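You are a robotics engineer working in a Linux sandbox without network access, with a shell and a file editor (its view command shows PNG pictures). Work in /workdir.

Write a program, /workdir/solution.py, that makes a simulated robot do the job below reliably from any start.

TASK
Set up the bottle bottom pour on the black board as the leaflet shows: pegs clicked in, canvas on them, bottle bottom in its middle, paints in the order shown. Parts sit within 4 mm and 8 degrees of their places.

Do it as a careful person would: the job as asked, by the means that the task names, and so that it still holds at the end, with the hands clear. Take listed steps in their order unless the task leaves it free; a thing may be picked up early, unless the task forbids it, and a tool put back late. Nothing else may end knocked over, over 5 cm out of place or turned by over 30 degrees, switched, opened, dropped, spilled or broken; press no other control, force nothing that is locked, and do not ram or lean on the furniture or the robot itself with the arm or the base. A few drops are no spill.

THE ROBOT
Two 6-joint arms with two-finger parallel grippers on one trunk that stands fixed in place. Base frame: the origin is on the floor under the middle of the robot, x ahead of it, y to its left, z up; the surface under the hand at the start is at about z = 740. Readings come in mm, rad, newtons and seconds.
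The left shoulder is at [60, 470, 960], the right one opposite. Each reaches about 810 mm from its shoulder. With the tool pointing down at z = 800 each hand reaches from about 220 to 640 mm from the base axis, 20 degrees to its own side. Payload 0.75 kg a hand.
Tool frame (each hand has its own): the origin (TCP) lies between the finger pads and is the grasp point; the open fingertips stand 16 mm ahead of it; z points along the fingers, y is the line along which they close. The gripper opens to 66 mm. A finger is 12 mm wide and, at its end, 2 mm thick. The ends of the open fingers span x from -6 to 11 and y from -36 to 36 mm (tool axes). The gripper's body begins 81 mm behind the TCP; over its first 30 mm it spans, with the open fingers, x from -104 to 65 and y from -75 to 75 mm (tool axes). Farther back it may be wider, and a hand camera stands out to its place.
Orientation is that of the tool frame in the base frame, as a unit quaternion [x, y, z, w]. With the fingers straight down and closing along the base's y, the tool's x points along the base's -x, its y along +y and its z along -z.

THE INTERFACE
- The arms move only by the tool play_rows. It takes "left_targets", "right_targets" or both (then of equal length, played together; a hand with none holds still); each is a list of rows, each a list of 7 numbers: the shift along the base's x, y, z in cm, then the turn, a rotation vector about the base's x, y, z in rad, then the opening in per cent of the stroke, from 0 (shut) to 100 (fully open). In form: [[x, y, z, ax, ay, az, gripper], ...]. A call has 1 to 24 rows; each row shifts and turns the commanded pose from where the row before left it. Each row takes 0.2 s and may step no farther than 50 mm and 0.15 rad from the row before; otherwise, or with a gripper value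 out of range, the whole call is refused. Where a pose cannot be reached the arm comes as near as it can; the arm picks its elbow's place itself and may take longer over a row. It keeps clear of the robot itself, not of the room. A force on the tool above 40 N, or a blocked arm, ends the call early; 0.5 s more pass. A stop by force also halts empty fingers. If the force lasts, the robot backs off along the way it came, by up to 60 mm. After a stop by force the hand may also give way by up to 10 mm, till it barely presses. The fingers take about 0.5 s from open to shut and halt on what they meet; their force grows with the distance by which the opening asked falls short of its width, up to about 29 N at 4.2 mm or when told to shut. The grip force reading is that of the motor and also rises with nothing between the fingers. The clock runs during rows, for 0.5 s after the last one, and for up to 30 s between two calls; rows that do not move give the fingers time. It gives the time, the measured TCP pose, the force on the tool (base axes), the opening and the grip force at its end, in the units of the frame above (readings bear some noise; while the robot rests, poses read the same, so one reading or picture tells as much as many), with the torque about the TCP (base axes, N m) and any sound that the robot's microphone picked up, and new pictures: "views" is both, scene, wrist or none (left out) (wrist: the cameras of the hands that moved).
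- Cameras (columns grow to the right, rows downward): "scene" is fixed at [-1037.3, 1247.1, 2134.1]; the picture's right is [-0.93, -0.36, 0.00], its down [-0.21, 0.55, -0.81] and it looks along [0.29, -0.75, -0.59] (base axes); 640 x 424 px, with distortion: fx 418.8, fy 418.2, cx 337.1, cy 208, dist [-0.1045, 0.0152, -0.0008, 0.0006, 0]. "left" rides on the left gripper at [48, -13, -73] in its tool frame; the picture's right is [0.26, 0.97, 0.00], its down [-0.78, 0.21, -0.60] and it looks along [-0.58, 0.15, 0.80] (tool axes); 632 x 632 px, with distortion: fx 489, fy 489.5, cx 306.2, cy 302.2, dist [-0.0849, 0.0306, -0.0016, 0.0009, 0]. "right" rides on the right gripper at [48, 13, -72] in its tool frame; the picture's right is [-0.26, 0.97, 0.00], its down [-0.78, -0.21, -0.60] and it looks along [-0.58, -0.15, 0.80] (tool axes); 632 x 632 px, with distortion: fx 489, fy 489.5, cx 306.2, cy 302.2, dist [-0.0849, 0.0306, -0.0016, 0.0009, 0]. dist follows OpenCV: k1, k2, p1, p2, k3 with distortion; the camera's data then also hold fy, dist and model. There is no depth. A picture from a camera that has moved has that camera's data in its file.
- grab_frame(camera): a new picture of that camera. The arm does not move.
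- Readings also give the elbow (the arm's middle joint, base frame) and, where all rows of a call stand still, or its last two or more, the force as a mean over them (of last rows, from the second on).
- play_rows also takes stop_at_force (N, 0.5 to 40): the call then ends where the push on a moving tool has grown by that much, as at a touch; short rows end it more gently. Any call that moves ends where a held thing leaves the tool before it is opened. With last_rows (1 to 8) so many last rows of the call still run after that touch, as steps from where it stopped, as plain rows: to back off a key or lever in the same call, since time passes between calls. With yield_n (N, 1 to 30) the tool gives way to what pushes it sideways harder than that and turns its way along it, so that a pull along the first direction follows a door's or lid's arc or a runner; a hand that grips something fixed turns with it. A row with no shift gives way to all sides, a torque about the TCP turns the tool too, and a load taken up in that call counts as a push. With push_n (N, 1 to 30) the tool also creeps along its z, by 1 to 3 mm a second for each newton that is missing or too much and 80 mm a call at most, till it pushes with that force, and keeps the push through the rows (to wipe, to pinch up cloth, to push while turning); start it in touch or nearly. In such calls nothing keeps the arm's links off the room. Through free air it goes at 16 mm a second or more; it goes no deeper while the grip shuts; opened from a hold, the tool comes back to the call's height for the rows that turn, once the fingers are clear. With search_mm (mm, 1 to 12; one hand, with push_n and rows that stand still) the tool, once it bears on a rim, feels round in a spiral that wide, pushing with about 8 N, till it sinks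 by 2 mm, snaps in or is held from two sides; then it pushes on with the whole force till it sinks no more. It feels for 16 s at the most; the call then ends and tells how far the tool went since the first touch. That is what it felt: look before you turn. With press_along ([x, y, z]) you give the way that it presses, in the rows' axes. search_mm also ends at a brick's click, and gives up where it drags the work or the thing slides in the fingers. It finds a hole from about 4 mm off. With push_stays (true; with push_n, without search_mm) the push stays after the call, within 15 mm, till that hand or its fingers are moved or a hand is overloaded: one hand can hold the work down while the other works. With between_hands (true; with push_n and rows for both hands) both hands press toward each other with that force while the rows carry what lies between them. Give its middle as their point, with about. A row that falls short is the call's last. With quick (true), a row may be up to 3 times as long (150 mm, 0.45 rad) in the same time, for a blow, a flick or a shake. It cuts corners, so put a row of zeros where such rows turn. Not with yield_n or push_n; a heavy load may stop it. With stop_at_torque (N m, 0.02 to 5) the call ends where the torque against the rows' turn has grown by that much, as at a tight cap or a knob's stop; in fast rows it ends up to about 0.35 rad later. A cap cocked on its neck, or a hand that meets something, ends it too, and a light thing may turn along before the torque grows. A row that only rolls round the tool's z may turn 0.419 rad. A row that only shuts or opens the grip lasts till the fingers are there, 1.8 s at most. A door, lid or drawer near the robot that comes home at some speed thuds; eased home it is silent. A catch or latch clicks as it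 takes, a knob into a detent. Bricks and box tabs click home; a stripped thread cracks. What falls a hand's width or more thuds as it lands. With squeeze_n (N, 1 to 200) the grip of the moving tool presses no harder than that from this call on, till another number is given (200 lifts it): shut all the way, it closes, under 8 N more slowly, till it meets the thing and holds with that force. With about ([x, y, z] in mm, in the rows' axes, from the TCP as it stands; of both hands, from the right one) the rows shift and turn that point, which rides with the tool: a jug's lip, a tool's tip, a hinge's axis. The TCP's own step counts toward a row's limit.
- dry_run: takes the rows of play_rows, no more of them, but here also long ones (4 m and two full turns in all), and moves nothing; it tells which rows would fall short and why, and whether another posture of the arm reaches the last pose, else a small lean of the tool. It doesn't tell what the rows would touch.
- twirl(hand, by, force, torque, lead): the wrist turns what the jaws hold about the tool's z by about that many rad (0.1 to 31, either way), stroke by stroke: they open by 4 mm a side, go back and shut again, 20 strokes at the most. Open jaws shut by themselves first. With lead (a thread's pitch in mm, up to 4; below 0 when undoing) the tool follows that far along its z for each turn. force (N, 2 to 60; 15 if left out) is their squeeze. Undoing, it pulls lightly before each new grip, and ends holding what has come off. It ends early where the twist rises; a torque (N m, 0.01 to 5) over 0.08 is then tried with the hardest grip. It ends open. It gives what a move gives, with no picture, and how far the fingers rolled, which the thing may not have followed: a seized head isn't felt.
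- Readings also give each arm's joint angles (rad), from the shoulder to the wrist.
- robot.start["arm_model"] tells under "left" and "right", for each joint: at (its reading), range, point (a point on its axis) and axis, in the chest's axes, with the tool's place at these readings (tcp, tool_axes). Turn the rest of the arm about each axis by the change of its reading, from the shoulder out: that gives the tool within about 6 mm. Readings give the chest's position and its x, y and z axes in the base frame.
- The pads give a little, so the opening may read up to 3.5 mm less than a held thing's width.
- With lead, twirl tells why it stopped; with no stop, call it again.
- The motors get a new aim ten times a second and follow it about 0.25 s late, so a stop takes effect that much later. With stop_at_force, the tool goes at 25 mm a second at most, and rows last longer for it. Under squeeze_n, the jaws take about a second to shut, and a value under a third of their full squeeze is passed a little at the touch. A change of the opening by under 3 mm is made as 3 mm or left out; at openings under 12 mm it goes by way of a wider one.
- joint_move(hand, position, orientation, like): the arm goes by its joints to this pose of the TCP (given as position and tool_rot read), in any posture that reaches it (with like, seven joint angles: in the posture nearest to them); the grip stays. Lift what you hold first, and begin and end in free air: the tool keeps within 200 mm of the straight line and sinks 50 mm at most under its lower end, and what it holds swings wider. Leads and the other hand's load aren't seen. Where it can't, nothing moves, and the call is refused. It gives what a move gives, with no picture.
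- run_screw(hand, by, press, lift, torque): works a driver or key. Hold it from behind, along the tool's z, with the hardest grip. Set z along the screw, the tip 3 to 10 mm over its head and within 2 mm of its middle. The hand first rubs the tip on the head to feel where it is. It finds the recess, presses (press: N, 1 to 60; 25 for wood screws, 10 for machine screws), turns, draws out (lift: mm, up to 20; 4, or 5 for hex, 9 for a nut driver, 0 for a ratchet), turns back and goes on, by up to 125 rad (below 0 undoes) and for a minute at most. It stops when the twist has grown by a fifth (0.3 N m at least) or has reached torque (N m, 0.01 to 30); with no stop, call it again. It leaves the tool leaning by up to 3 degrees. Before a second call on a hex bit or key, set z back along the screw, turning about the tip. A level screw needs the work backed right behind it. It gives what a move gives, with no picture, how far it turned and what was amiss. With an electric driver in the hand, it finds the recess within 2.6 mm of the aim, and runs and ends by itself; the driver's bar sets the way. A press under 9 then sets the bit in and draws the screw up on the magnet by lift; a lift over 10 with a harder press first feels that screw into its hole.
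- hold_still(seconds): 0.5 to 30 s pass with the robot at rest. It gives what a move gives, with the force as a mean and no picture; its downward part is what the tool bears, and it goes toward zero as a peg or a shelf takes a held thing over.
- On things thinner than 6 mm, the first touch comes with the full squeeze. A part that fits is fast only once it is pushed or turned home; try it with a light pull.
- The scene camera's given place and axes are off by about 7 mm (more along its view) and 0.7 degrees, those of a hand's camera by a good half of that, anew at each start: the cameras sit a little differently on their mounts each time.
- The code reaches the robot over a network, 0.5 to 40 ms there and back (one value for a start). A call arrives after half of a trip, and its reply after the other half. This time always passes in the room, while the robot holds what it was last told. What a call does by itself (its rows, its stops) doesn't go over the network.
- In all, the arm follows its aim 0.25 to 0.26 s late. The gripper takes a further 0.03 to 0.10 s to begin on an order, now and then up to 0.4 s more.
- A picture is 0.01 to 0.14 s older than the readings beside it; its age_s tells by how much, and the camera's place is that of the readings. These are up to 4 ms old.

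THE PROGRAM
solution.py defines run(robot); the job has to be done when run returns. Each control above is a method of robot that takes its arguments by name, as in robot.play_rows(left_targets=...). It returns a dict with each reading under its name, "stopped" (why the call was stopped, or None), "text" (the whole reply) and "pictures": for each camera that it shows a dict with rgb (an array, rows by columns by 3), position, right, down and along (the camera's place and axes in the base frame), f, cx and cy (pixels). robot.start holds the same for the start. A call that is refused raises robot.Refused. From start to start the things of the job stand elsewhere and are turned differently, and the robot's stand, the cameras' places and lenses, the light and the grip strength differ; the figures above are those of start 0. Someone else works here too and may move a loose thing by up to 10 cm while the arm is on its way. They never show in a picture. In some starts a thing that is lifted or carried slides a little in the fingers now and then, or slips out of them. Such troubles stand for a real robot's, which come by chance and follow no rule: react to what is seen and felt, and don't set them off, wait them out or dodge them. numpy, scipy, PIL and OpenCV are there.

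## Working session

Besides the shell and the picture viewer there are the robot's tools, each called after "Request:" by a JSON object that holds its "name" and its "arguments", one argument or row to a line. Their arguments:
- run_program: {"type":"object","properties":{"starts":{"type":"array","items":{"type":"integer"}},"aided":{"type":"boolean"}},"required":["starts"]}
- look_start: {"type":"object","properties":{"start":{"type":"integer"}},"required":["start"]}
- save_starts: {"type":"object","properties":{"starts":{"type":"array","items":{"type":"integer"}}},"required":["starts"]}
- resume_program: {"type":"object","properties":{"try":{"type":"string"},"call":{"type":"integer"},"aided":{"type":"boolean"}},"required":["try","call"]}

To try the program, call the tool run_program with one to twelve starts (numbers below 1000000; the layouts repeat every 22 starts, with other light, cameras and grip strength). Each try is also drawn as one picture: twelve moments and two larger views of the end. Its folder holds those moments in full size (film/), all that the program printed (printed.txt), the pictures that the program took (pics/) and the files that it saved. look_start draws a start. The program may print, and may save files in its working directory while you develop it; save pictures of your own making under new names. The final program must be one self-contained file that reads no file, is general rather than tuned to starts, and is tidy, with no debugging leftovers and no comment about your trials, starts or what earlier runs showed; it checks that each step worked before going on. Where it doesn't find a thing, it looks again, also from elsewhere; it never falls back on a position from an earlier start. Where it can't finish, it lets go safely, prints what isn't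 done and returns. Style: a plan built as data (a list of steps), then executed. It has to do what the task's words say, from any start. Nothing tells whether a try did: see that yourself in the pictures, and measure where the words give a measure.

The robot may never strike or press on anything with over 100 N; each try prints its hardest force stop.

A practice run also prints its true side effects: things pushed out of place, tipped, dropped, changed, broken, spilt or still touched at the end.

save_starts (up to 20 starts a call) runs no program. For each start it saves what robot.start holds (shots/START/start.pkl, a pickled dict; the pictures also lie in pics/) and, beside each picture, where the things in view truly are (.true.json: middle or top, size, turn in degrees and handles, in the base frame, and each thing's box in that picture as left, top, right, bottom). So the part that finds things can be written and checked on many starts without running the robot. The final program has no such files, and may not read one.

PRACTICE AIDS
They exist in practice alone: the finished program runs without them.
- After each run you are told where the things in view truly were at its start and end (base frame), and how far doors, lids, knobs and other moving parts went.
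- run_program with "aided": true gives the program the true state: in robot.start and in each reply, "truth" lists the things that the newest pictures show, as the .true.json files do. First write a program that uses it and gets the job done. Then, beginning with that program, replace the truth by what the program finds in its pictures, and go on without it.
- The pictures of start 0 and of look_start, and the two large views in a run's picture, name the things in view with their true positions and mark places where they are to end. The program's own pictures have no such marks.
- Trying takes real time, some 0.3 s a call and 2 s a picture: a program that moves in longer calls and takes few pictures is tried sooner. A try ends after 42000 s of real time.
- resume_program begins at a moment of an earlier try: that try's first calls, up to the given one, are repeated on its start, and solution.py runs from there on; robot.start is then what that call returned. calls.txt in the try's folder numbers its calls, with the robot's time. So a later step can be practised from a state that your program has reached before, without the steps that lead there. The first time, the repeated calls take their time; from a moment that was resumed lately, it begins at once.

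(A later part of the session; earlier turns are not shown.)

```bash
cd /workdir && cat p/42_shapes.py p/50_arm.py
```

```text
# ------------------------------------------------------------------------------ shapes

class Lathe:
    """A shape turned about z, given by the z and the radius of its profile's corners."""

    def __init__(self, profile, spacing, disc=0.0):
        self.profile = np.array(profile, float)
        self.spacing, self.disc = spacing, disc
        self.bottom, self.top = self.profile[[0, -1], 0]
        self.radius = self.profile[:, 1].max()

    def radius_at(self, z):
        return np.interp(z, *self.profile.T, left=-1, right=-1)

    def block(self, pose):
        return Block(pose, (self.radius, self.radius, self.top), round=True)

    def balls(self):
        """Small balls on the surface: x, y, z and radius."""
        levels = np.union1d(self.profile[:, 0], np.linspace(self.bottom, self.top, 5))
        points = np.vstack([circle(self.radius_at(z), 12, z) for z in levels])
        return np.c_[points, np.zeros(len(points))]

    def outline(self, eye):
        """The silhouette as seen from the eye, and the disc on top where it shows."""
        corners = np.vstack([(self.bottom, 0), self.profile, (self.top, 0)])
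        slopes = np.diff(corners, axis=0)
        parts = [ring(self.disc, 24, self.top)] if self.disc and eye[2] > self.top + 40 else []
        for (z, radius), before, after in zip(self.profile, slopes, slopes[1:]):
            rim = ring(radius, math.ceil(2 * math.pi * radius / self.spacing), z)
            faces = [unit(rise * rim.across - flare * Z) for rise, flare in (before, after)]
            facing = [((eye - rim.points) * face).sum(1) > 0 for face in faces]
            rim.across = unit(faces[0] + faces[1])
            parts.append(rim[facing[0] != facing[1]])
            rise, flare = after
            cosine = (radius + flare * (eye[2] - z) / max(rise, 1e-6)) / max(norm(eye[:2]), 1e-6)
            count = int(rise / self.spacing)
            for sign in (1, -1) if count and abs(cosine) < 1 else ():
                outward = turn(2, heading(eye) + sign * math.acos(cosine))[:3, 0]
                along = rise * Z + flare * outward
                points = z * Z + radius * outward + np.outer(np.arange(count) + 0.5, along) / count
                parts.append(Outline(points, np.tile(outward, (count, 1)),
                                     np.tile(unit(along), (count, 1)), np.zeros(count)))
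        outline = sum(parts[1:], parts[0])
        rays = outline.points + 0.6 * outline.across + np.multiply.outer(
            np.linspace(-1, 1, 31) * 2 * self.top, unit(eye - outline.points))
        covered = (norm(rays[..., :2]) < self.radius_at(rays[..., 2])).any(0)
        return outline[~covered | (outline.points[:, 2] == self.top) & (outline.across[:, 2] == 0)]


class Dome(Lathe):
    """The bottle bottom, which is told by the five dark lines in its grooves."""

    def __init__(self):
        super().__init__([(-12.5, 28.5), (-2, 28), (7, 24), (12.5, 17)], 5)
        out = np.arange(4, 24.1, 2)
        groove = Outline(np.c_[out, 0 * out, 7.3 - out ** 3 / 1200], np.tile(Y, (len(out), 1)),
                         unit(X - np.outer(out ** 2 / 400, Z)), np.full(len(out), 3.8))
        self.star = sum((groove.at(turn(2, rad(72 * k))) for k in range(1, 5)), groove)

    def outline(self, eye):
        facing = (np.cross(self.star.along, self.star.across) * unit(eye - self.star.points)).sum(1)
        return self.star[facing > 0.45]


class Slab:
    """A box, given by half its size. Its outline has the inner edges only if these show."""

    def __init__(self, half, spacing, inner_edges, bevel=0.0):
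        self.half, self.inner_edges = np.array(half, float), inner_edges
        self.bottom, self.top, self.radius = -half[2], half[2], half[0]
        edges = []
        for k, a, b in itertools.product(range(3), (1, -1), (1, -1)):
            along, first, second = np.roll(np.eye(3), -k, 0) * [[1], [a], [b]]
            count = max(int(2 * half[k] / spacing), 8 * inner_edges)
            steps = ((np.arange(count) + 0.5) / max(count, 1) * 2 - 1)[:, None]
            edges.append((Outline((first + second + steps * along) * (self.half - bevel),
                                  np.tile(unit(first + second), (count, 1)),
                                  np.tile(along, (count, 1)), np.zeros(count)),
                          np.tile([first, second], (count, 1, 1))))
        self.edges = sum((edge for edge, _ in edges[1:]), edges[0][0])
        self.faces = np.concatenate([faces for _, faces in edges])

    def block(self, pose):
        return Block(pose, self.half)

    def balls(self):
        return np.c_[self.edges.points, np.zeros(len(self.faces))]

    def outline(self, eye):
        facing = ((eye - self.edges.points)[:, None] * self.faces).sum(2) > 0
        return self.edges[facing.any(1) if self.inner_edges else facing[:, 0] != facing[:, 1]]


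PEG = Lathe([(-17.5, 3.2), (-16.5, 4), (-6.501, 4), (-6.5, 9.5), (11.5, 9.5), (17.5, 7.5)], 2.5)
POT = Lathe([(-26, 17.5), (19.999, 22), (20, 23.5), (26, 23.5)], 5, disc=18)
PLAIN_POT = Lathe(POT.profile, 5)
DOME = Dome()
CANVAS = Slab((75, 75, 8.5), 6, True, bevel=np.array([0.3, 0.3, 0.8]))
TRAY = Slab((150, 110, 4.5), 15, False)


# ------------------------------------------------------------------------------ colours

def tint(strong, weak):
    """A layer that tells how far some colour channels outshine the others, from 0 to 255."""
    def paint(rgb):
        high, low = rgb[..., strong], rgb[..., weak]
        return 255 * (high.min(-1) - low.max(-1)) / (high.max(-1) + 10)
    return paint


def colours(rgb):
    return rgb


def darkness(rgb):
    return -rgb[..., 1]


def brightness(rgb):
    """Paleness in per cent of the picture's median."""
    return 100 * paleness(rgb) / (np.median(paleness(rgb)) + 1)


def whiteness(rgb):
    """How much paler each spot is than its surroundings."""
    pale = paleness(rgb)
    small = cv2.resize(pale, None, fx=0.125, fy=0.125).astype(np.uint8)
    around = cv2.resize(cv2.medianBlur(small, 25), pale.shape[::-1])
    return 400 * np.log((pale + 10) / (around + 10.0))


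def red_light(rgb):
    return np.maximum(rgb[..., 0] - 1.15 * rgb[..., 1:].max(-1), 0)


redness, woodenness, blueness = tint([0], [1, 2]), tint([0], [2]), tint([1, 2], [0])
# Each paint with the layer that shows it and the value above which it does.
PAINTS = {'navy': (tint([2], [0, 1]), 65),
          'white': (whiteness, 30),
          'green': (tint([1], [0, 2]), 40),
          'turquoise': (blueness, 50),
          'yellow': (tint([0, 1], [2]), 115)}


# ------------------------------------------------------------------------------ seeking

def vote(views, paint, threshold, points):
    """For each point, the share of the views in which a layer lies above the threshold there."""
    values = np.array([view.read(paint, points) for view in views])
    return (values > threshold).sum(0) / (np.isfinite(values).sum(0) + 1)


def spots(views, paint, threshold, points, count, span=0):
    """The points of a grid around which the views agree on a patch of a layer, the best first.

    With a span, in steps of the grid, patches that end within it all round come before stripes.
    """
    votes = cv2.GaussianBlur(vote(views, paint, threshold, points), (0, 0), 2)
    if span:
        steps = circle(span, 16)[:8, :2].round().astype(int)
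        votes -= 0.4 * np.max([np.roll(votes, step, (0, 1)) + np.roll(votes, -step, (0, 1))
                               for step in steps], 0)
    peaks = (votes == cv2.dilate(votes, np.ones((7, 7)))) & (votes > (0.1 if span else 0.17))
    peaks &= np.isfinite(points[..., 0])
    return points[peaks][np.argsort(-votes[peaks])][:count]


def seek_outline(views, outline_for, poses, offsets, paint, blur, contrast):
    """Tries each pose at all offsets. Returns the best place for each, the best of them first."""
    results = []
    for pose in poses:
        scores = np.zeros(len(offsets))
        for view in views:
            outline = outline_for(carry(inverse(pose), view.eye)).at(pose)
            _, normals, _ = image_normals(view, outline)
            steps = normals * (blur * view.lens[0, 0] / norm(outline.points - view.eye))[:, None]
            pixels = view.project(outline.points + offsets[:, None])
            inner, outer = (sample(view.layer(paint), pixels + k * steps) for k in (-1, 1))
            if outline.width.any():
                inner, outer = sample(view.layer(paint), pixels), np.maximum(inner, outer)
            change = inner - outer
            response = np.clip(norm(change) if change.ndim == 3 else change, 0, 3 * contrast)
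            scores += np.nansum(response - contrast, 1) / max(len(steps), 1)
        results.append((scores.max(), shift(*offsets[scores.argmax()]) @ pose))
    return [pose for _, pose in sorted(results, key=lambda result: -result[0])]


def offsets_within(reach, step, heights=(0,)):
    ticks = np.arange(-reach, reach + step / 2, step)
    return np.stack(grid(ticks, ticks, heights), 1)


def showing(views, point, count=5):
    """The views that have a point in sight, the nearest first."""
    views = [view for view in views if np.isfinite(view.read(paleness, np.array([point]))[0])]
    return sorted(views, key=lambda view: norm(view.eye - point))[:count]


def best_fit(fits):
    return max(fits, key=lambda fit: fit.score)


def lying(point, tilts, count):
    """Poses at a point with these tilts, each toward count directions unless it is on end."""
    return [shift(*point) @ turn(2, 2 * math.pi * k / count) @ turn(1, tilt)
            for tilt in tilts for k in range(count if math.sin(tilt) > 0.01 else 1)]


def scan(views, outline_for, centre, reach, yaws, paint, contrast):
    """The likeliest level poses of a large thing anywhere within reach of a place."""
    tiles = level_grid(centre, max(round(reach / 100 - 0.5), 0) * 100, 100).reshape(-1, 3)
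    poses = [shift(*tile) @ turn(2, yaw) for tile in tiles for yaw in yaws]
    poses = seek_outline(views, outline_for, poses, offsets_within(50, 12.5), paint, 9, contrast)
    poses = [pose @ turn(2, rad(more)) for pose in poses[:4] for more in (-4, 0, 4)]
    return seek_outline(views, outline_for, poses, offsets_within(9, 3), paint, 3, contrast)[:4]


def find_trays(views):
    """Poses of the wooden boards that the parts lie on and around."""
    trays = []
    for spot in spots(views, woodenness, 50, level_grid([500, 0, TABLE + TRAY.top], 700, 25), 3):
        near = showing(views, spot, 7)
        poses = scan(near, TRAY.outline, spot, 150, rad(np.arange(0, 180, 10)), woodenness, 25)
        fit = best_fit(fit_outline(near, TRAY.outline, pose, [6, 6, 0.5, 0, 0, 0.1], (6, 4, 2, 2),
                                   woodenness, 25) for pose in poses)
        wood = vote(near, woodenness, 50, carry(fit.pose, level_grid(TRAY.top * Z, 100, 20))).mean()
        apart = all(norm(fit.pose[:3, 3] - tray[:3, 3]) > 200 for tray in trays)
        if fit.share > 0.45 and fit.hits > 50 and wood > 0.3 and apart:
            trays.append(fit.pose)
    return trays[:2]


# The leaflet's frame lies on the table under the middle of its lower edge, with y toward its back.
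# Its last picture shows the finished board from above.
SHEET = turn(0, rad(60)) @ shift(y=155)
PLAN_VIEW, PLAN_SCALE = SHEET @ shift(126.3, -84.8), 0.3433


def plan_outline(eye):
    pale = sum((ring(8, 10).at(shift(*socket * PLAN_SCALE)) for socket in SOCKETS),
               rectangle(26, 26, 8).at(shift(y=-17.8)))
    pale.across = -pale.across
    return (rectangle(51.5, 51.5, 14) + pale).at(PLAN_VIEW)


def find_leaflet(views):
    outline = plan_outline(None)
    poses = scan(views, lambda eye: outline, [700, 0, TABLE], 350, rad(np.arange(-120, -59, 10)),
                 darkness, 25)
    fit = best_fit(fit_outline(views, lambda eye: outline, pose, [8, 8, 1, 0, 0, 0.1],
                               (5, 3, 2, 1.5), darkness, 25) for pose in poses)
    return fit if fit.share > 0.7 and fit.hits > 90 else None


def paint_order(views, leaflet):
    """The paints as the leaflet shows them in the sockets, or None if the views don't tell."""
    order = []
    for socket in SOCKETS:
        disc = carry(leaflet @ PLAN_VIEW, circle(2.5, 6) + socket * PLAN_SCALE)
        seen = np.concatenate([view.read(colours, disc) for view in views])
        seen = seen[np.isfinite(seen[:, 0])]
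        if not len(seen):
            return None
        strength = {paint: layer(np.median(seen, 0)) / threshold
                    for paint, (layer, threshold) in PAINTS.items() if paint != 'white'}
        order.append(max(strength, key=strength.get) if max(strength.values()) > 0.6 else 'white')
    return order if len(set(order)) == len(order) else None
# ------------------------------------------------------------------------------ an arm

# Expected size of the errors of an arm: joint offsets, pose of its foot, pose of its camera.
ARM_ERRORS = np.array([0.012] * 3 + [0.04] * 3 + [6] * 3 + [0.005] * 3 + [4] * 3 + [0.005] * 3)
WORKING_RANGES = JOINT_RANGES + [[0.07, 0.07, 0.45, 0.07, 0.07, 0.07],
                                 [-0.07, -0.005, -0.07, -0.07, -0.07, -0.07]]
JOINT_COST = np.array([1.0, 1.0, 1.0, 0.5, 0.5, 0.3])
# Joints stick and slip, so smaller corrections than these are not tried.
FINEST_STEP = np.array([0.0009, 0.001, 0.0014, 0.005, 0.003, 0.012])
STIFFNESS = np.array([650, 220, 550, 100, 200, 50])  # N m for each rad
MOST_TRIM = np.array([0.002, 0.005, 0.003, 0.003, 0.003, 0.003])


def friction_lag(q):
    """How far the joints come to rest from their aim: after a falling and after a rising move."""
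    reach = norm(joint_frames(q)[3][:2, 3]) / 1000
    return np.array([[0.002, 0.093 * reach + 0.003, 0.011, 0.002, 0.006, 0.002],
                     [-0.002, 0.025 * reach - 0.006, -0.001, -0.002, -0.002, -0.002]])


def usable(q, slack=0.0):
    """Whether joint readings keep off the end stops and off a stretched elbow."""
    return ((q > WORKING_RANGES[0] - slack) & (q < WORKING_RANGES[1] + slack)).all(-1)


def awkwardness(q):
    """Cost of postures near a stretched elbow, a straight wrist or an end stop."""
    to_stop = np.minimum(q - JOINT_RANGES[0], JOINT_RANGES[1] - q).min(-1)
    return (12 * np.clip(0.95 - q[..., 2], 0, 1) ** 2
            + 25 * np.clip(0.55 - abs(q[..., 4]), 0, 1) ** 2
            + 4 * np.clip(0.25 - to_stop, 0, 1) + 0.1 * abs(q[..., 3]))


class Arm:
    """One arm: its calibrated model, its latest readings and the ways to move it."""

    def __init__(self, robot, hand):
        self.robot, self.hand = robot, hand
        self.foot = shift(*SHOULDERS[hand])
        self.errors = np.zeros(len(ARM_ERRORS))
        self.load, self.sounds, self.failures = np.zeros((0, 4)), '', []
        self.note(robot.start)
        self.opening, self.squeeze = min(self.gap, STROKE), 200
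        self.aim = self.q.copy()
        self.trim = np.zeros((2, 6))

    # The model.

    @property
    def mount(self):
        return displaced(nominal_mount(self.hand), self.errors[12:])

    @property
    def tool(self):
        return self.tool_at(self.q)

    def slip(self, q):
        """How far the true joint angles lie from these readings."""
        shove, swivel = self.errors[6:9], self.errors[9:12]
        tip = joint_frames(q)[-1][..., :3, 3]
        weights = np.array([0.001] * 3 + [0.5] * 3)
        error = np.concatenate([shove + np.cross(swivel, tip), swivel + 0 * tip], -1) * weights
        slopes = jacobian(q) * weights[:, None]
        across = np.swapaxes(slopes, -1, -2)
        return self.errors[:6] + np.linalg.solve(across @ slopes + 1e-4 * np.eye(6),
                                                 across @ error[..., None])[..., 0]

    def tool_at(self, q):
        """Where the tool truly is at these joint readings."""
        return self.read_pose(q + self.slip(q))

    def read_pose(self, q):
        """Where the robot takes the tool to be at these joint readings."""
        return self.foot @ joint_frames(q)[-1]

    def solve(self, tools, bend):
        """Joint readings for true tool poses; NaN where these lie out of reach."""
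        true = joint_angles(inverse(self.foot) @ tools, bend)
        q = true - self.errors[:6]
        unsure = np.array(usable(q, 0.07))
        q[~unsure] = np.nan
        for _ in range(7):
            before, q[unsure] = q[unsure], true[unsure] - self.slip(q[unsure])
            unsure[unsure] = abs(q[unsure] - before).max(-1) > 0.002
        return np.where((usable(q) & ~unsure)[..., None], q, np.nan)

    def azimuth_of(self, point):
        return heading(np.asarray(point)[:2] - self.foot[:2, 3])

    def detour(self, q):
        """Cost of the way to these joint readings with a load; the wrist had better not flip."""
        return 0.2 * abs(q - self.q) @ JOINT_COST + 1.5 * (q[..., 4] * self.q[4] < 0)

    def discouragement(self, tools):
        """For each tool pose, how often the arm has failed at one much like it."""
        return sum((norm((tools - failed)[:, :3, 3]) < 15)
                   * np.exp(-4 * ((tools - failed)[:, :3, :3] ** 2).sum((1, 2)))
                   for failed in self.failures)

    def body(self, spare=0.0):
        """Blocks around the forearm, the hand, its fingers and its load."""
        forearm, *_, tool = self.foot @ np.array(joint_frames(self.q)[2:])
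        blocks = [Block(frame @ shift(z=middle), np.add([radius, radius, half], spare), round=True)
                  for frame, middle, half, radius
                  in ((forearm, 150, 150, 45), (tool, -150, 75, 105), (tool, -30, 46, 45))]
        if len(self.load):
            low, high = self.load[:, :3].min(0), self.load[:, :3].max(0)
            blocks.append(Block(tool @ shift(*(low + high) / 2), (high - low) / 2 + spare))
        return blocks

    def room(self, q, blocks, balls=None):
        """Clearance of the hand, its load and the forearm at each row of joint readings."""
        balls = np.vstack([hand_balls(self.opening), self.load]) if balls is None else balls
        frames = joint_frames(np.atleast_2d(q + self.slip(np.asarray(q))))
        forearm = carry(self.foot @ frames[2], np.outer([120, 180, 240], Z))
        points = np.concatenate([carry(self.foot @ frames[-1], balls[:, :3]), forearm], 1)
        return clearance(points, np.r_[balls[:, 3], 40, 40, 40], blocks)

    # Readings.

    def note(self, reply):
        """Takes in a reply. The finer pose reading sharpens the joint readings."""
        name = self.hand + '_'
        q = np.array(reply[name + 'joint angles'])[JOINT_SLOTS] * JOINT_SIGNS[self.hand]
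        pose = make_pose(Rotation.from_quat(reply[name + 'tool_rot']).as_matrix(),
                         reply[name + 'position'])
        noise = np.array([0.1] * 3 + [0.001] * 3)
        slopes = jacobian(q) / noise[:, None]
        self.q = q + np.linalg.solve(slopes.T @ slopes + np.eye(6) / 0.001 ** 2,
                                     slopes.T @ (difference(pose, self.read_pose(q)) / noise))
        self.gap = reply[name + 'finger_gap']
        self.sounds += str(reply.get('heard', ''))
        self.reply = reply
        return reply

    def photograph(self):
        picture = self.robot.grab_frame(camera=self.hand)['pictures'][self.hand]
        return View(picture, self.tool, self.mount, self.gap)

    # Moves.

    def lag(self, q, rising):
        falling_lag, rising_lag = friction_lag(q) + self.trim
        return np.where(rising, rising_lag, falling_lag)

    def aim_joints(self, aim):
        """Gives the joints a new aim; by rows if the robot finds no way of its own."""
        pose, like = self.read_pose(aim), np.zeros(7)
        like[JOINT_SLOTS] = aim * JOINT_SIGNS[self.hand]
        try:
            self.note(self.robot.joint_move(
                hand=self.hand, position=pose[:3, 3].tolist(), like=like.tolist(),
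                orientation=Rotation.from_matrix(pose[:3, :3]).as_quat().tolist()))
            stopped, self.aim = self.reply['stopped'], aim
        except self.robot.Refused:
            count = int(abs(aim - self.aim) @ [0.8, 0.8, 0.6, 0.35, 0.35, 0.35] / 0.045) + 1
            stopped = self.play(np.linspace(self.aim, aim, count + 1)[1:])
        if stopped:
            self.aim = self.q.copy()
        if stopped or abs(self.q - aim).max() > 0.2:
            trouble = Stuck if 'limit' in str(stopped) else Trouble
            raise trouble(f'the {self.hand} arm did not arrive')

    def swing(self, q):
        """Goes by the joints to these readings, through free air."""
        self.aim_joints(q - self.lag(q, q > self.q))

    def relax(self):
        """Aims the joints at where they are, so that the hand presses on nothing."""
        self.aim_joints(self.q - (friction_lag(self.q) + self.trim).mean(0))

    def play(self, aims, rest=1, **options):
        """Plays rows through these joint aims, then rests for some rows."""
        poses = self.read_pose(np.vstack([self.aim, *aims]))
        steps = [difference(b, a) * [0.1, 0.1, 0.1, 1, 1, 1] for a, b in zip(poses, poses[1:])]
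        rows = [[*map(float, step), float(100 * self.opening / STROKE)]
                for step in steps + [np.zeros(6)] * rest]
        self.aim = np.vstack([self.aim, *aims])[-1]
        for first in range(0, len(rows), 24):
            try:
                reply = self.note(self.robot.play_rows(
                    **{self.hand + '_targets': rows[first:first + 24]}, **options))
            except self.robot.Refused as refusal:
                reply = {'stopped': str(refusal)}
            if reply['stopped'] or 'out of reach' in reply['text']:
                self.aim = self.q.copy()
                return reply['stopped'] or 'out of reach'
        return None

    def grip(self, opening, squeeze=None):
        self.opening = float(np.clip(opening, 0, STROKE))
        self.squeeze = squeeze or self.squeeze
        self.play([], rest=3, squeeze_n=self.squeeze)

    def glide(self, goal, pace=12.0, **options):
        """Moves the tool straight to a true pose, pace mm a row, allowing for joint friction."""
        start = self.tool
        step = difference(goal, start)
        count = math.ceil(max(norm(step[:3]) / pace, norm(step[3:]) / 0.08, 1))
        tools = np.array([displaced(start, step * (k + 1) / count) for k in range(count)])
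        path = self.solve(tools, np.sign(self.q[4] + self.errors[4]))
        if np.isnan(path).any() or abs(np.diff(np.vstack([self.q, path]), axis=0)).max() > 0.6:
            raise Trouble(f'the {self.hand} arm has no straight way')
        aims, held, way = [self.aim], self.q, np.zeros(6)
        for q in path:
            moving = abs(q - held) > FINEST_STEP
            turning = moving & (np.sign(q - held) != way)
            way = np.where(moving, np.sign(q - held), way)
            if len(aims) == 1:
                aims.append(np.where(turning, held - self.lag(held, way > 0), self.aim))
            held = np.where(moving, q, held)
            aims.append(np.where(moving, q - self.lag(q, way > 0), aims[-1]))
        stopped = self.play(aims[1:], **options)
        if not stopped:
            self.trim += 0.2 * (self.q - held) * [way < 0, way > 0]
            self.trim = np.clip(self.trim, -MOST_TRIM, MOST_TRIM)
        return stopped

    def press(self, goal, force):
        """Aims the tool at a pose and, through the give of its joints, pushes straight down."""
        q = self.solve(goal, np.sign(self.q[4] + self.errors[4]))
        if np.isnan(q).any():
            raise Trouble(f'the {self.hand} arm has no straight way')
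        torques = -force * jacobian(q)[2] / 1000
        aim = q - self.lag(q, torques > 0) + torques / STIFFNESS
        return self.play(np.linspace(self.aim, aim, 4 + int(force / 4))[1:], rest=2)

    def click(self, goal):
        """Presses harder and harder at a pose until something snaps. Tells whether it did."""
        for force in (8, 15, 22, 29):
            if 'snap' in self.sounds or self.press(goal, force):
                break
        self.relax()
        return 'snap' in self.sounds

    def settle(self, goal, tolerance=1.0, tries=5):
        """Corrects the tool's pose in free air until the readings agree with the goal."""
        for _ in range(tries):
            error = difference(goal, self.tool)
            if norm(error[:3]) < tolerance and norm(error[3:]) < 0.025 * tolerance:
                break
            self.glide(goal)

    def creep(self, goal):
        """Goes toward a pose a bit at a time. Tells whether it got there or was held back."""
        start = self.tool
        step = difference(goal, start)
        count = math.ceil(norm(step[:3]) / 9)
        for k in range(count):
            pose = displaced(start, step * (k + 1) / count)
            stopped = self.glide(pose, 4.5)
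            behind = difference(pose, self.tool)[:3]
            if stopped or behind @ unit(step[:3]) > 5.5 or norm(behind) > 10:
                self.relax()
                return False
        return True

    def approach(self, goal, tolerance):
        if not self.creep(goal):
            raise Trouble(f'something is in the way of the {self.hand} hand')
        self.settle(goal, tolerance)

    def route(self, goal, blocks):
        """Joint waypoints from here to the goal that keep clear of the blocks, or None."""
        def free(a, b):
            count = int(max(abs(b - a) * JOINT_COST) / 0.03) + 2
            return self.room(np.linspace(a, b, count), blocks).min() > margin

        def raised(q, height):
            return q - np.array([0, 1, 0, 0, 0, 0]) * height

        room = self.room([self.q, goal], blocks).min()
        margin = min(25, 0.7 * room - 0.5, room - 0.5)
        middle = (self.q + goal) / 2
        ways = [[]] + [[raised(middle, h)] for h in (0.15, 0.3)]
        ways += [[raised(self.q, h), raised(goal, h)] for h in (0.12, 0.25, 0.4, 0.6)]
        detours = np.random.default_rng(0).normal(size=(60, 6)) * [0.3, 0.3, 0.3, 0.5, 0.5, 0.5]
        ways += [[raised(self.q, 0.1), raised(middle, 0.3) + d, raised(goal, 0.1)] for d in detours]
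        for way in ways:
            stops = np.array([self.q, *way, goal])
            if usable(stops[1:-1]).all() and all(map(free, stops, stops[1:])):
                return stops
        return None

    def travel(self, goal, blocks):
        stops = self.route(goal, blocks)
        if stops is None:
            raise Trouble(f'the {self.hand} arm has no free way')
        for a, b in zip(stops, stops[1:]):
            count = int(max(abs(b - a) * JOINT_COST) / 0.55) + 1
            for q in np.linspace(a, b, count + 1)[1:]:
                self.swing(q)
        self.play([], rest=2)

    def viewpoints(self, target, distances, azimuths, tilts):
        """Joint readings from which the camera looks at a target in the given directions."""
        distance, azimuth, tilt, roll = grid(distances, azimuths, tilts, rad(range(0, 360, 20)))
        cameras = shift(*target) @ pointing(azimuth, tilt, roll) @ shift(z=-distance)
        return np.vstack([self.solve(cameras @ inverse(self.mount), bend) for bend in (1, -1)])

    def easiest(self, options, blocks, margin=25):
        """Of many joint readings, the nearest that leave enough room, or None."""
        options = options[np.isfinite(options[:, 0])]
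        cost = abs(options - self.q) @ JOINT_COST + 0.3 * awkwardness(options)
        for batch in np.array_split(options[np.argsort(cost)], len(options) // 100 + 1):
            clear = self.room(batch, blocks) > margin if len(batch) else []
            if np.any(clear):
                return batch[np.argmax(clear)]
        return None
```

```bash
cd /workdir && cat p/60_calibrate.py p/70_parts.py
```

```text
# ------------------------------------------------------------------------------ calibration

PLATFORM = Block(shift(-115, 0, 790), (300, 700, 45))
TABLETOP = Block(shift(500, 0, TABLE - 200), (900, 1200, 200))
# Until the things have been found, the hands keep above them and short of the table's back.
UNKNOWN = [Block(shift(500, 0, 620), (900, 1200, 200)), Block(shift(940, 0, 900), (300, 900, 130)),
           PLATFORM]
AHEAD = np.array([470, 0, BOARD_TOP])


def calibrate(arms, sightings, board):
    """Fits the errors of the arms and the board's pose to sightings of the board.

    An arm's sighting holds its joint readings, some marked points and the directions in which its
    camera saw them. Returns the board's pose and the miss of each sighting, in rad.
    """
    size = len(ARM_ERRORS)

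    def apply(values):
        for k, arm in enumerate(arms):
            arm.errors = values[k * size:(k + 1) * size] * ARM_ERRORS
        return displaced(board, np.r_[values[-3:-1] * 10, 0, 0, 0, values[-1] / 20])

    def misses(values):
        pose = apply(values)
        return np.concatenate([
            unit(np.einsum('nij,nkj->nki', (inverse(arm.tool_at(q) @ arm.mount) @ pose)[:, :3],
                           np.insert(points, 3, 1, 2))) - rays for arm, q, points, rays in stacks])

    stacks = [(arm, *map(np.array, zip(*sightings[arm]))) for arm in arms if sightings[arm]]
    start = np.concatenate([arm.errors / ARM_ERRORS for arm in arms] + [np.zeros(3)])
    values = least_squares(lambda v: np.r_[misses(v).ravel() / 0.0015, v[:-3]], start,
                           loss='soft_l1', f_scale=2).x
    return apply(values), norm(misses(values)).mean(1)


def sighting(arm, view, fit):
    points = fit.points[np.linspace(0, len(fit.points) - 1, 12).astype(int)]
    return arm.q, points, unit(carry(inverse(view.pose) @ fit.pose, points))


def varied_postures(arm, target, count, blocks):
    """Postures that look at the target and differ as much as can be, in a handy order."""
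    azimuths = arm.azimuth_of(target) + rad([-70, -35, 0, 35, 70, 140, -140])
    options = arm.viewpoints(target, [230, 300, 370], azimuths, rad([12, 28, 42]))
    options = options[(abs(options[:, 3]) < 1.9) & (abs(options[:, 5]) < 2.8)
                      & (options[:, 2] > 0.7) & (abs(options[:, 4]) > 0.35)]
    options = options[np.random.default_rng(0).permutation(len(options))[:600]]
    options = options[arm.room(options, blocks) > 45]
    chosen, apart = [], np.full(len(options), np.inf)
    while len(options) and len(chosen) < count:
        chosen.append(options[apart.argmax()])
        apart = np.minimum(apart, norm((options - chosen[-1]) * [2, 1.5, 1.5, 0.8, 1, 0.5]))
    while chosen:
        yield chosen.pop(int(np.argmin(abs(np.array(chosen) - arm.q) @ JOINT_COST)))


# ------------------------------------------------------------------------------ the parts

PAD_X = 2.5


@dataclass(eq=False)
class Grips:
    """Tool poses in a part's frame at which the fingers, opened so far, shut on the same width.

    Grips of the same kind leave the part lying alike in the hand.
    """
    width: float
    opening: float
    tools: np.ndarray
    costs: np.ndarray
    kinds: np.ndarray = None
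    upright_only: bool = False


def grips_across(width, opening, tilts, heights, bites, azimuths=(0,), cost=0, upright_only=False):
    """Grips across a round part: the point bite mm behind the fingertips lies on its axis.

    Seen end-on, a part with a plain top shows nothing of how it slides; such grips cost more.
    """
    tilt, height, bite, azimuth, roll = grid(rad(tilts), heights, bites, rad(azimuths), (0, np.pi))
    tools = shift(z=height) @ pointing(azimuth, tilt, roll) @ shift(-PAD_X, 0, bite - FINGERTIP)
    costs = cost + abs(height - heights[0]) / 10 + abs(bite - bites[0]) / 3
    if len(azimuths) == 1:
        sight = np.arccos(abs(tools[:, 2, :3] @ unit(np.array([45, 0, -82]))))
        costs += 22 * np.clip(rad(28) - sight, 0, None)
    return Grips(width, opening, tools, costs, upright_only=upright_only)


def grips_by_ends(length, opening, bites, cost):
    bite, roll = grid(bites, (-math.pi / 2, math.pi / 2))
    tools = pointing(0, math.pi / 2, roll) @ shift(-PAD_X, 0, bite - FINGERTIP)
    return Grips(length, opening, tools, cost + abs(bite - bites[0]) / 3)


def grips_by_edge(level_tools, asides):
    """Grips on the faces of the canvas, the hand pitched just enough to clear what lies below.

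    A pitched hand is raised, so that both of its open fingers keep as far from the canvas.
    """
    kind, pitch = grid(np.arange(len(level_tools)), rad(np.arange(14, 42, 2)))
    pitched = level_tools[kind] @ turn(0, pitch * np.sign(level_tools[kind, 2, 1]))
    costs = 12 * (pitch - pitch[0]) + abs(asides[kind]) / 40
    return Grips(17, 40, shift(z=17 * pitch ** 2) @ pitched, costs, kinds=kind)


class Part:
    """A thing to be set in place: its shape, its last known pose, how it is found and held.

    A part without symmetry is round. attitudes lists the tilts in which it can be put down on the
    way, with their costs. An outline counts as found with least_share of it and least_hits points.
    """
    symmetry, attitudes, squeeze, tolerance = 0, [], 200, 2.3
    least_share, least_hits, doubt = 0.55, 40, 0.15

    def __init__(self, name):
        self.name, self.pose, self.whereabouts, self.tumbled = name, None, AHEAD, False

    def lose(self, pose):
        """Forgets the pose, but for where to begin the search; the part may lie any way up."""
        self.pose, self.tumbled = None, True
        self.whereabouts = np.r_[pose[:2, 3], min(pose[2, 3], BOARD_TOP + 35)]

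    def tidied(self, pose):
        """A round part's pose, spun about its axis so that its y axis is level."""
        if self.symmetry:
            return pose
        return shift(*pose[:3, 3]) @ turn(2, heading(pose[:, 2])) @ turn(1, lean(pose))

    def spun_like(self, pose, other):
        """A round part's pose, spun about its axis so that it comes nearest to another."""
        if self.symmetry:
            return pose
        m = inverse(pose) @ other
        return pose @ turn(2, math.atan2(m[1, 0] - m[0, 1], m[0, 0] + m[1, 1]))

    def spins(self, pose):
        """Turns about its own axis that leave the part looking the same, and their costs."""
        count = self.symmetry or 45
        if self.symmetry or abs(pose[2, 2]) > 0.9:
            return np.arange(count) * 2 * math.pi / count, np.zeros(count)
        spins = rad(np.arange(-50, 51, 10))
        return spins, 3 * abs(spins)

    def hanging(self, grip):
        """What a grip becomes once the part is lifted."""
        return grip

    def keeping(self, grips, grip):
        """The grips in which the part can be set down from this one."""
        return Grips(grips.width, grips.opening, grip[None], np.zeros(1))

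    def miss(self, goal):
        """How far the part lies from a pose, and by what angle it is turned from it."""
        error = inverse(goal) @ self.pose
        spin = wrap(heading(error[:, 0]), 2 * math.pi / self.symmetry) if self.symmetry else 0
        return norm(error[:3, 3]), math.hypot(lean(error), spin)

    def seated(self, goal, slack):
        distance, angle = self.miss(goal)
        return distance < self.tolerance + slack and angle < rad(5 + slack)

    def fit(self, views, pose, freedom, spans, floor=-math.inf):
        fit = fit_outline(views, self.shape.outline, pose, freedom, spans,
                          self.layer, self.contrast, floor)
        fit.pose = self.spun_like(fit.pose, pose)
        return fit

    def credible(self, views, fit):
        return fit.share > self.least_share and fit.hits > self.least_hits

    def find(self, scene, views, centre, reach):
        """Fits of everything within reach of a place that the views show to be like this part."""
        surface = functools.partial(scene.surface, self, centre, reach)
        freedom, fits = [5] * 3 + [self.doubt] * 3, []
        for near, poses in self.guesses(views, surface) if views else ():
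            for pose in poses:
                fit = self.fit(near, pose, freedom, (5, 3, 2, 1.5, 1.2), scene.floor(pose))
                if self.credible(near, fit):
                    fits.append(fit)
        return fits


class Peg(Part):
    shape, layer, contrast = PEG, staticmethod(red_light), 10
    least_share, least_hits, doubt = 0.45, 25, 0.3
    attitudes, clicked, pressed = [(rad(90), 0.0)], False, False
    grips = [grips_across(19, 27, [0, 15, 30, 34, 38, 42, 46, 50, 54, 58, 65, 75, 90, 105, 120, 130,
                                   140, 150, 165, 180], [6, 10], [6, 3.5]),
             grips_by_ends(35, 43, [6, 3.5], 1.0),
             grips_across(19, 23, range(50, 131, 5), [6, 0], [3], cost=3.0),
             grips_across(8, 15, [90, 105, 120, 135, 150], [-14.5], [4, 2], cost=4.0)]
    thumb = grips_across(0, 0, [0, 10, 20], [PEG.top], [0])

    def in_hole(self, goal):
        distance, angle = self.miss(goal)
        return distance < 8 and angle < 0.25

    def seated(self, goal, slack):
        return self.clicked and self.in_hole(goal)

    def guesses(self, views, surface):
        for spot in spots(views, redness, 90, surface(3) + 11 * Z, 7):
            near = showing(views, spot)
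            poses = lying(spot, rad([95, 0, 180]), 12)
            offsets = offsets_within(9, 3, (-6, 0, 6))
            poses = seek_outline(near, PEG.outline, poses, offsets, redness, 2.5, 25)
            reverse = [shift(*pose[:3, 2] * 10) @ pose @ turn(0, math.pi) for pose in poses[:3]]
            yield near, poses[:3] + reverse + [pose for pose in poses[3:] if lean(pose) < 0.1]


class Pot(Part):
    layer, contrast, squeeze, least_hits, tolerance = staticmethod(colours), 14, 12, 50, 3.6
    attitudes = [(0, 0.0), (rad(83), 2.0)]
    grips = [grips_across(47, 56, [0, 10, 20, 30], [22], [12], upright_only=True),
             grips_across(47, 53, [38, 44, 47, 50, 54, 58, 62, 66, 70], [22], [7],
                          cost=0.5, upright_only=True),
             grips_across(42, 55, [34, 38, 42, 46, 50, 54, 58, 65, 75, 90, 105, 120, 130, 140, 150],
                          [4, 8], [12], cost=0.3)]

    def __init__(self, paint):
        super().__init__(f'{paint} paint')
        self.paint, self.shape = PAINTS[paint], PLAIN_POT if paint == 'white' else POT

    def credible(self, views, fit):
        spine = [(0, 0, z) for z in (-20, -10, 0)] if lean(fit.pose) > 1 else circle(9, 5, POT.top)
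        return (super().credible(views, fit)
                and vote(views, *self.paint, carry(fit.pose, spine)).mean() > 0.4)

    def guesses(self, views, surface):
        on_end = 50, POT.top, (0, 180, 22, 158), 6, (-11, -4, 2, 8)
        on_side = 21, 0, (83, 60, 105), 16, (-1, 6, 13)[:2 + self.tumbled]
        for height, depth, tilts, count, rises in (on_end, on_side):
            for spot in spots(views, *self.paint, surface(5) + height * Z, 6, span=9):
                near, offsets = showing(views, spot), offsets_within(12, 4, rises)
                poses = lying(spot - depth * Z, rad(tilts if self.tumbled else tilts[:1]), count)
                poses = seek_outline(near, self.shape.outline, poses, offsets, colours, 3, 14)
                yield near, poses[:3 + 2 * self.tumbled]


class BottleBottom(Part):
    shape, layer, contrast, symmetry = DOME, staticmethod(darkness), 25, 5
    squeeze, least_share, attitudes = 5, 0.6, [(0, 0.0)]
    grips = [grips_across(57, STROKE, [0, 10, 20, 30, 40], [-5, -3], [4.5], range(0, 72, 12))]

    def guesses(self, views, surface):
        for spot in spots(views, blueness, 30, surface(6) + 17.5 * Z, 4):
            near = showing(views, spot)
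            poses = shift(*spot - 5 * Z) @ turn(2, rad(np.arange(0, 72, 9)))
            offsets = offsets_within(12, 2, (-4.5, 0, 4.5))
            yield near, seek_outline(near, DOME.outline, poses, offsets, darkness, 3, 20)[:2]


class Canvas(Part):
    """Taken by its faces at an edge, it lines up with the fingers and hangs aslant."""
    shape, layer, contrast, symmetry = CANVAS, staticmethod(colours), 14, 4
    least_hits, doubt = 70, 0.1
    asides, rolls = grid([0, -24, 24, -36, 36], rad([-90, 90]))
    grips = [grips_by_edge(shift(8 - CANVAS.radius, asides) @ pointing(0, math.pi / 2, rolls),
                           asides)]

    def hanging(self, grip):
        return shift(z=-grip[2, 3]) @ grip @ turn(0, math.asin(grip[2, 2]) * np.sign(grip[2, 1]))

    def keeping(self, grips, grip):
        return grips_by_edge(self.hanging(grip)[None], np.zeros(1))

    def guesses(self, views, surface):
        for level in (TABLE + 50, TABLE + 35, TABLE + 18):
            tops = surface(25) * [1, 1, 0] + (level + CANVAS.top) * Z
            for spot in spots(views, brightness, 120, tops, 2):
                near = showing(views, spot, 6)
                yield near, scan(near, CANVAS.outline, spot - CANVAS.top * Z, 150,
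                                 rad(np.arange(0, 90, 10)), colours, 14)


# ------------------------------------------------------------------------------ the scene

class Scene:
    """What is known of the table: the boards, the leaflet and the parts."""

    def __init__(self, board):
        self.board, self.leaflet, self.stand, self.trays, self.fixtures = board, None, None, [], []
        self.pegs = [Peg(f'peg {k + 1}') for k in range(len(HOLES))]
        self.canvas, self.dome = Canvas('canvas'), BottleBottom('bottle bottom')
        self.pots = {paint: Pot(paint) for paint in PAINTS}
        self.parts = [*self.pegs, self.canvas, self.dome, *self.pots.values()]

    def add_leaflet(self, leaflet):
        self.leaflet = Block(leaflet @ SHEET @ shift(z=-60), (213, 153, 62))
        self.fixtures.append(self.leaflet)

    def add_stand(self):
        """The canvas lies on a cross on its tray, which has a rack at its other end."""
        tray = min(self.trays, key=lambda pose: norm(pose[:3, 3] - self.canvas.pose[:3, 3]))
        side = np.sign(carry(inverse(tray), self.canvas.pose[:3, 3])[0])
        self.stand = tray @ shift(50 * side, 0, 15)
        self.fixtures += [Block(self.stand, (81, 10, 19)), Block(self.stand, (10, 81, 19)),
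                          Block(tray @ shift(-113 * side, 0, 6), (13.5, 85, 10.5))]

    def move_board(self, pose):
        """The board takes along what stands on it."""
        for part in self.others(None):
            if self.heights(part.pose[:3, 3]) > BOARD_TOP - 1:
                part.pose = pose @ inverse(self.board) @ part.pose
        self.board = pose

    def grounds(self):
        thickness = BOARD_TOP - TABLE
        board = Block(self.board @ shift(0, 2, -thickness), (BOARD_HALF, BOARD_HALF, thickness))
        return [TABLETOP, board, *map(TRAY.block, self.trays)]

    def others(self, part):
        return [other for other in self.parts if other is not part and other.pose is not None]

    def things(self, without=None):
        parts = [part.shape.block(part.pose) for part in self.others(without)]
        return [PLATFORM, *self.fixtures, *parts]

    def blocks(self):
        return self.grounds() + self.things()

    def heights(self, points, part=None):
        """Heights of what a part would rest on at these points."""
        supports = self.grounds()
        if part is self.dome and self.canvas.pose is not None:
            supports.append(CANVAS.block(self.canvas.pose))
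        return np.max([np.where(block.distance(points * [1, 1, 0] + block.pose[2, 3] * Z) < 0,
                                block.pose[2, 3] + block.half[2], TABLE) for block in supports], 0)

    def vacant(self, part, points):
        """Whether the middle of a part could be at these points, for all the other things."""
        blocks = [self.leaflet] + [other.shape.block(other.pose) for other in self.others(part)]
        return np.min([block.distance(points) for block in blocks], 0) > 0.4 * part.shape.top

    def surface(self, part, centre, reach, step):
        """A grid on the ground where a part may lie; NaN where the room is taken."""
        points = level_grid(centre, reach, step)
        points[..., 2] = self.heights(points, part)
        if part is not self.canvas:
            points[~self.vacant(part, points + min(part.shape.radius, part.shape.top) * Z)] = np.nan
        return points

    def floor(self, pose):
        """The level below which nothing shows of a part that is sunk into the board."""
        sunk = lean(pose) < 0.4 and self.heights(pose[:3, 3]) > BOARD_TOP - 1
        return BOARD_TOP + 1 if sunk else -math.inf

    def rested(self, part, pose):
        """A measured pose, set down on the ground where it lies within a hair of it."""
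        gap = clearance(carry(pose, part.shape.balls()[:, :3])[None], 0, self.grounds())[0]
        return shift(z=-gap) @ pose if abs(gap) < 3.5 else pose

    def free_spots(self, part):
        """Points on flat ground, well within the span of the boards, with room for a part."""
        square = np.stack(grid([-1, 1], [-1, 1], [0]), 1)
        corners = np.vstack([carry(b.pose, square * b.half) for b in self.grounds()[1:]])
        spots = np.stack(grid(np.arange(280, 700, 12.0), np.arange(-420, 421, 12.0), [1]), 1)
        spots = spots[(spots @ ConvexHull(corners[:, :2]).equations.T).max(1) < -35]
        heights = self.heights(spots[:, None] + circle(part.shape.top + 2, 12))
        spots[:, 2] = heights[:, 0]
        pits = carry(self.board, SOCKETS + HOLES)
        pit_radii = np.array([22] * len(SOCKETS) + [5] * len(HOLES))
        room = clearance(spots[:, None] + np.outer([10, 25, 40], Z), 0, self.things(part))
        return spots[(np.ptp(heights, axis=1) < 1) & (room > part.shape.radius + 12)
                     & (norm(spots[:, None] - pits) > pit_radii + part.shape.top + 4).all(1)]


# ------------------------------------------------------------------------------ planning holds

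HOVER = 45.0
# Where nothing else will do, the padded model of the hand may reach this far into a thing.
BRUSH = -1.5


@dataclass
class Hold:
    """How an arm holds a part at some pose, and the way by which the hand comes and goes.

    hover and lifted are the joint readings at the far end of that way, without and with the part.
    """
    arm: Arm
    grips: Grips
    pose: np.ndarray
    tool: np.ndarray
    way: np.ndarray
    hover: np.ndarray
    lifted: np.ndarray
    cost: float


def holds_with(scene, arm, part, pose, grips, setting_down):
    """The best hold of each kind that an arm can take with these grips on a part at this pose."""
    spins, spin_costs = part.spins(pose)
    spin, grip = grid(np.arange(len(spins)), np.arange(len(grips.tools)))
    poses = pose @ turn(2, spins[spin])
    tools = poses @ grips.tools[grip]
    downward = tools[:, 2, 2] < -0.2
    spin, grip, poses, tools = spin[downward], grip[downward], poses[downward], tools[downward]
    backward = -tools[:, :3, 2]
    ways = [0 * backward + Z, backward, unit(backward * [1, 1, 0] + 0.15 * Z)]
    ways = ways[2:] if part is scene.canvas else ways[:1] if setting_down else ways
    hand, body = hand_balls(grips.opening), carry(pose, part.shape.balls()[::2, :3])
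    grounds, things, best = scene.grounds(), scene.things(part), {}
    for way, bend in itertools.product(ways, (1, -1)):
        q = np.array([arm.solve(shift(*(way * away).T) @ tools, bend)
                      for away in (0, HOVER / 3, HOVER)])
        sag = 2 * CANVAS.radius * backward[:, 2]
        lifted = arm.solve(shift(z=sag + 22) @ tools, bend) if part is scene.canvas else q[-1]
        fine = np.flatnonzero(abs(np.diff([*q, lifted], axis=0)).max((0, 2), initial=0) < 0.6)
        beside = [clearance(carry(tools[fine], hand[:, :3]) + away * way[fine, None], hand[:, 3],
                            [part.shape.block(pose)]) for away in (0, 8, 16, 28)]
        fine = fine[np.min(beside, 0) > np.minimum(beside[0], 1) + BRUSH]
        above_ground = arm.room(q[0, fine], grounds, hand)
        fine, above_ground = fine[above_ground > BRUSH], above_ground[above_ground > BRUSH]
        rooms = [arm.room(step[fine], things + grounds * (k > 0), hand) for k, step in enumerate(q)]
        if not setting_down and part is not scene.canvas:
            rooms += [clearance(body + away * way[fine, None], 0, things + grounds) + 3
                      for away in (HOVER / 3, HOVER)]
        room = np.min(rooms, 0)
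        costs = (awkwardness(q[:, fine]).max(0)
                 + spin_costs[spin[fine]] + grips.costs[grip[fine]] / 2
                 + 0.25 * np.clip(10 - np.minimum(room, above_ground + 10), 0, None)
                 + 3 * np.clip(1.2 - np.minimum(room, above_ground + 0.5), 0, None)
                 + 0.5 * (1 - way[fine, 2]) + 0.6 * (1 + tools[fine, 2, 2])
                 + 1.5 * arm.discouragement(tools[fine]))
        if len(arm.load):
            costs += arm.detour(lifted[fine])
        for k, cost in zip(fine[room > BRUSH], costs[room > BRUSH]):
            kind = (arm, grips, grip[k] if grips.kinds is None else grips.kinds[grip[k]])
            if kind not in best or cost < best[kind].cost:
                best[kind] = Hold(arm, grips, poses[k], tools[k], way[k], q[-1, k], lifted[k], cost)
    return best


def holds_at(scene, arms, part, pose, setting_down=False, held=None):
    """The holds of all kinds that the arms can take on a part at this pose, or keep on it."""
    choices = [(arm, grips) for arm in arms for grips in part.grips
               if not grips.upright_only or lean(pose) < 0.3] + ([held] if held else [])
    return {kind: hold for arm, grips in choices
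            for kind, hold in holds_with(scene, arm, part, pose, grips, setting_down).items()}


def cheapest_pair(firsts, seconds):
    """Of two sets of holds, the pair of one kind that costs least: cost, first and second."""
    pairs = [(hold.cost + seconds[kind].cost, hold, seconds[kind])
             for kind, hold in firsts.items() if kind in seconds]
    return min(pairs, key=lambda pair: pair[0], default=(math.inf, None, None))


def stopovers(scene, part, arms):
    """Poses at which a part can rest within easy reach of these arms, with what they cost."""
    spots = scene.free_spots(part)
    strain = np.max([abs(norm(spots[:, :2] - arm.foot[:2, 3]) - 440) for arm in arms], 0)
    strain -= np.minimum(clearance(spots[:, None] + 25 * Z, 0, scene.things(part)), 90)
    while len(spots):
        spot = spots[strain.argmin()]
        for tilt, cost in part.attitudes:
            for pose in lying(np.zeros(3), [tilt], 12):
                lowest = carry(pose, part.shape.balls()[:, :3])[:, 2].min()
                yield shift(*spot - lowest * Z) @ pose, cost
        apart = norm(spots - spot) > 40
        spots, strain = spots[apart], strain[apart]


def plan_move(scene, arms, part, goal, held=None, regrip=False):
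    """The next move of a part, to its goal or to a stop on the way: the holds at its two ends.

    held gives the arm and its grip if the part is in the hand already; regrip asks for a new one.
    """
    sources = ({(*held, 0): Hold(*held, None, held[0].tool, Z, None, None, 0.0)} if held
               else holds_at(scene, arms, part, part.tidied(part.pose)))
    targets = holds_at(scene, arms, part, goal, True, None if regrip and part.attitudes else held)
    if not sources or not targets:
        raise Stuck(f'no hand can {"set down" if sources else "take"} the {part.name}')
    least, *best = cheapest_pair(sources, targets)
    ends = [min(holds.values(), key=lambda hold: hold.cost) for holds in (sources, targets)]
    bound = ends[0].cost + ends[1].cost + 4
    arms = [arm for arm in arms if arm in (ends[0].arm, ends[1].arm)]
    for count, (pose, cost) in enumerate(stopovers(scene, part, arms) if part.attitudes else []):
        if least < bound + count / 20 or count > 150:
            break
        between = holds_at(scene, arms, part, pose, True, held)
        there, *pair = cheapest_pair(sources, between)
        anew = {kind: hold for kind, hold in between.items() if kind[:2] != held}
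        total = there + min(cheapest_pair(anew, targets)[0], 30) + cost + 1
        if total < least:
            least, best = total, pair
    if best[0] is None:
        raise Stuck(f'there is no way to bring the {part.name} to its place')
    return best


@dataclass
class Push:
    """How an arm slides the canvas to a new pose with its shut fingers, from start to end."""
    arm: Arm
    hover: np.ndarray
    start: np.ndarray
    end: np.ndarray
    result: np.ndarray
    cost: float


def pushes(scene, arms, side, distance):
    """The ways to push the canvas along the x axis of one of its poses."""
    slants = grid(rad(range(-135, 181, 45)), rad(range(0, 61, 15)), rad(range(0, 360, 45)))
    tools = side @ shift(-CANVAS.radius - 16) @ pointing(*slants) @ shift(-PAD_X, 0, -FINGERTIP)
    path = [shift(*way) @ tools for way in (HOVER * Z, 0 * Z, (distance + 10) * side[:3, 0])]
    hand, canvas = hand_balls(0), [CANVAS.block(side)]
    blocks = scene.grounds() + scene.things(scene.canvas)
    for arm, bend in itertools.product(arms, (1, -1)):
        q = np.array([arm.solve(poses, bend) for poses in path])
        fine = np.flatnonzero(abs(np.diff(q, axis=0)).max((0, 2)) < 0.6)
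        room = np.min([arm.room(step[fine], blocks + canvas * (k < 2), hand)
                       for k, step in enumerate(q)], 0)
        costs = awkwardness(q[:, fine]).max(0) + abs(slants[0][fine]) * slants[1][fine]
        for k, cost in zip(fine[room > 4], costs[room > 4]):
            yield Push(arm, q[0, k], path[1][k], path[2][k], side @ shift(distance), cost)


def hindrance(scene, arms, part):
    """What it costs to take a part; of one that is not seen, how close the canvas is to it."""
    if part.pose is None:
        return 50 - norm((scene.canvas.pose[:3, 3] - part.whereabouts)[:2]) / 5
    holds = holds_at(scene, arms, part, part.tidied(part.pose))
    return min((hold.cost for hold in holds.values()), default=50)


def plan_push(scene, arms, part):
    """The push of the canvas that does most to lay a part open, or None if none is any use.

    Beyond 25 mm from the middle of its stand the canvas tips, and cannot be pushed again.
    """
    pose, best = scene.canvas.pose, None
    if pose is None or norm((pose - scene.stand)[:2, 3]) > 30:
        return None
    least = hindrance(scene, arms, part) - 1
    for side, reach in itertools.product(pose @ turn(2, rad([0, 90, 180, 270])), (25, 40, 55)):
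        distance = reach - (side - scene.stand)[:3, 3] @ side[:3, 0]
        push = min(pushes(scene, arms, side, distance), key=lambda push: push.cost, default=None)
        if push and distance > 10:
            scene.canvas.pose = push.result
            total = hindrance(scene, arms, part) + push.cost / 2 + reach / 15
            scene.canvas.pose = pose
            if total < least:
                least, best = total, push
    return best
```

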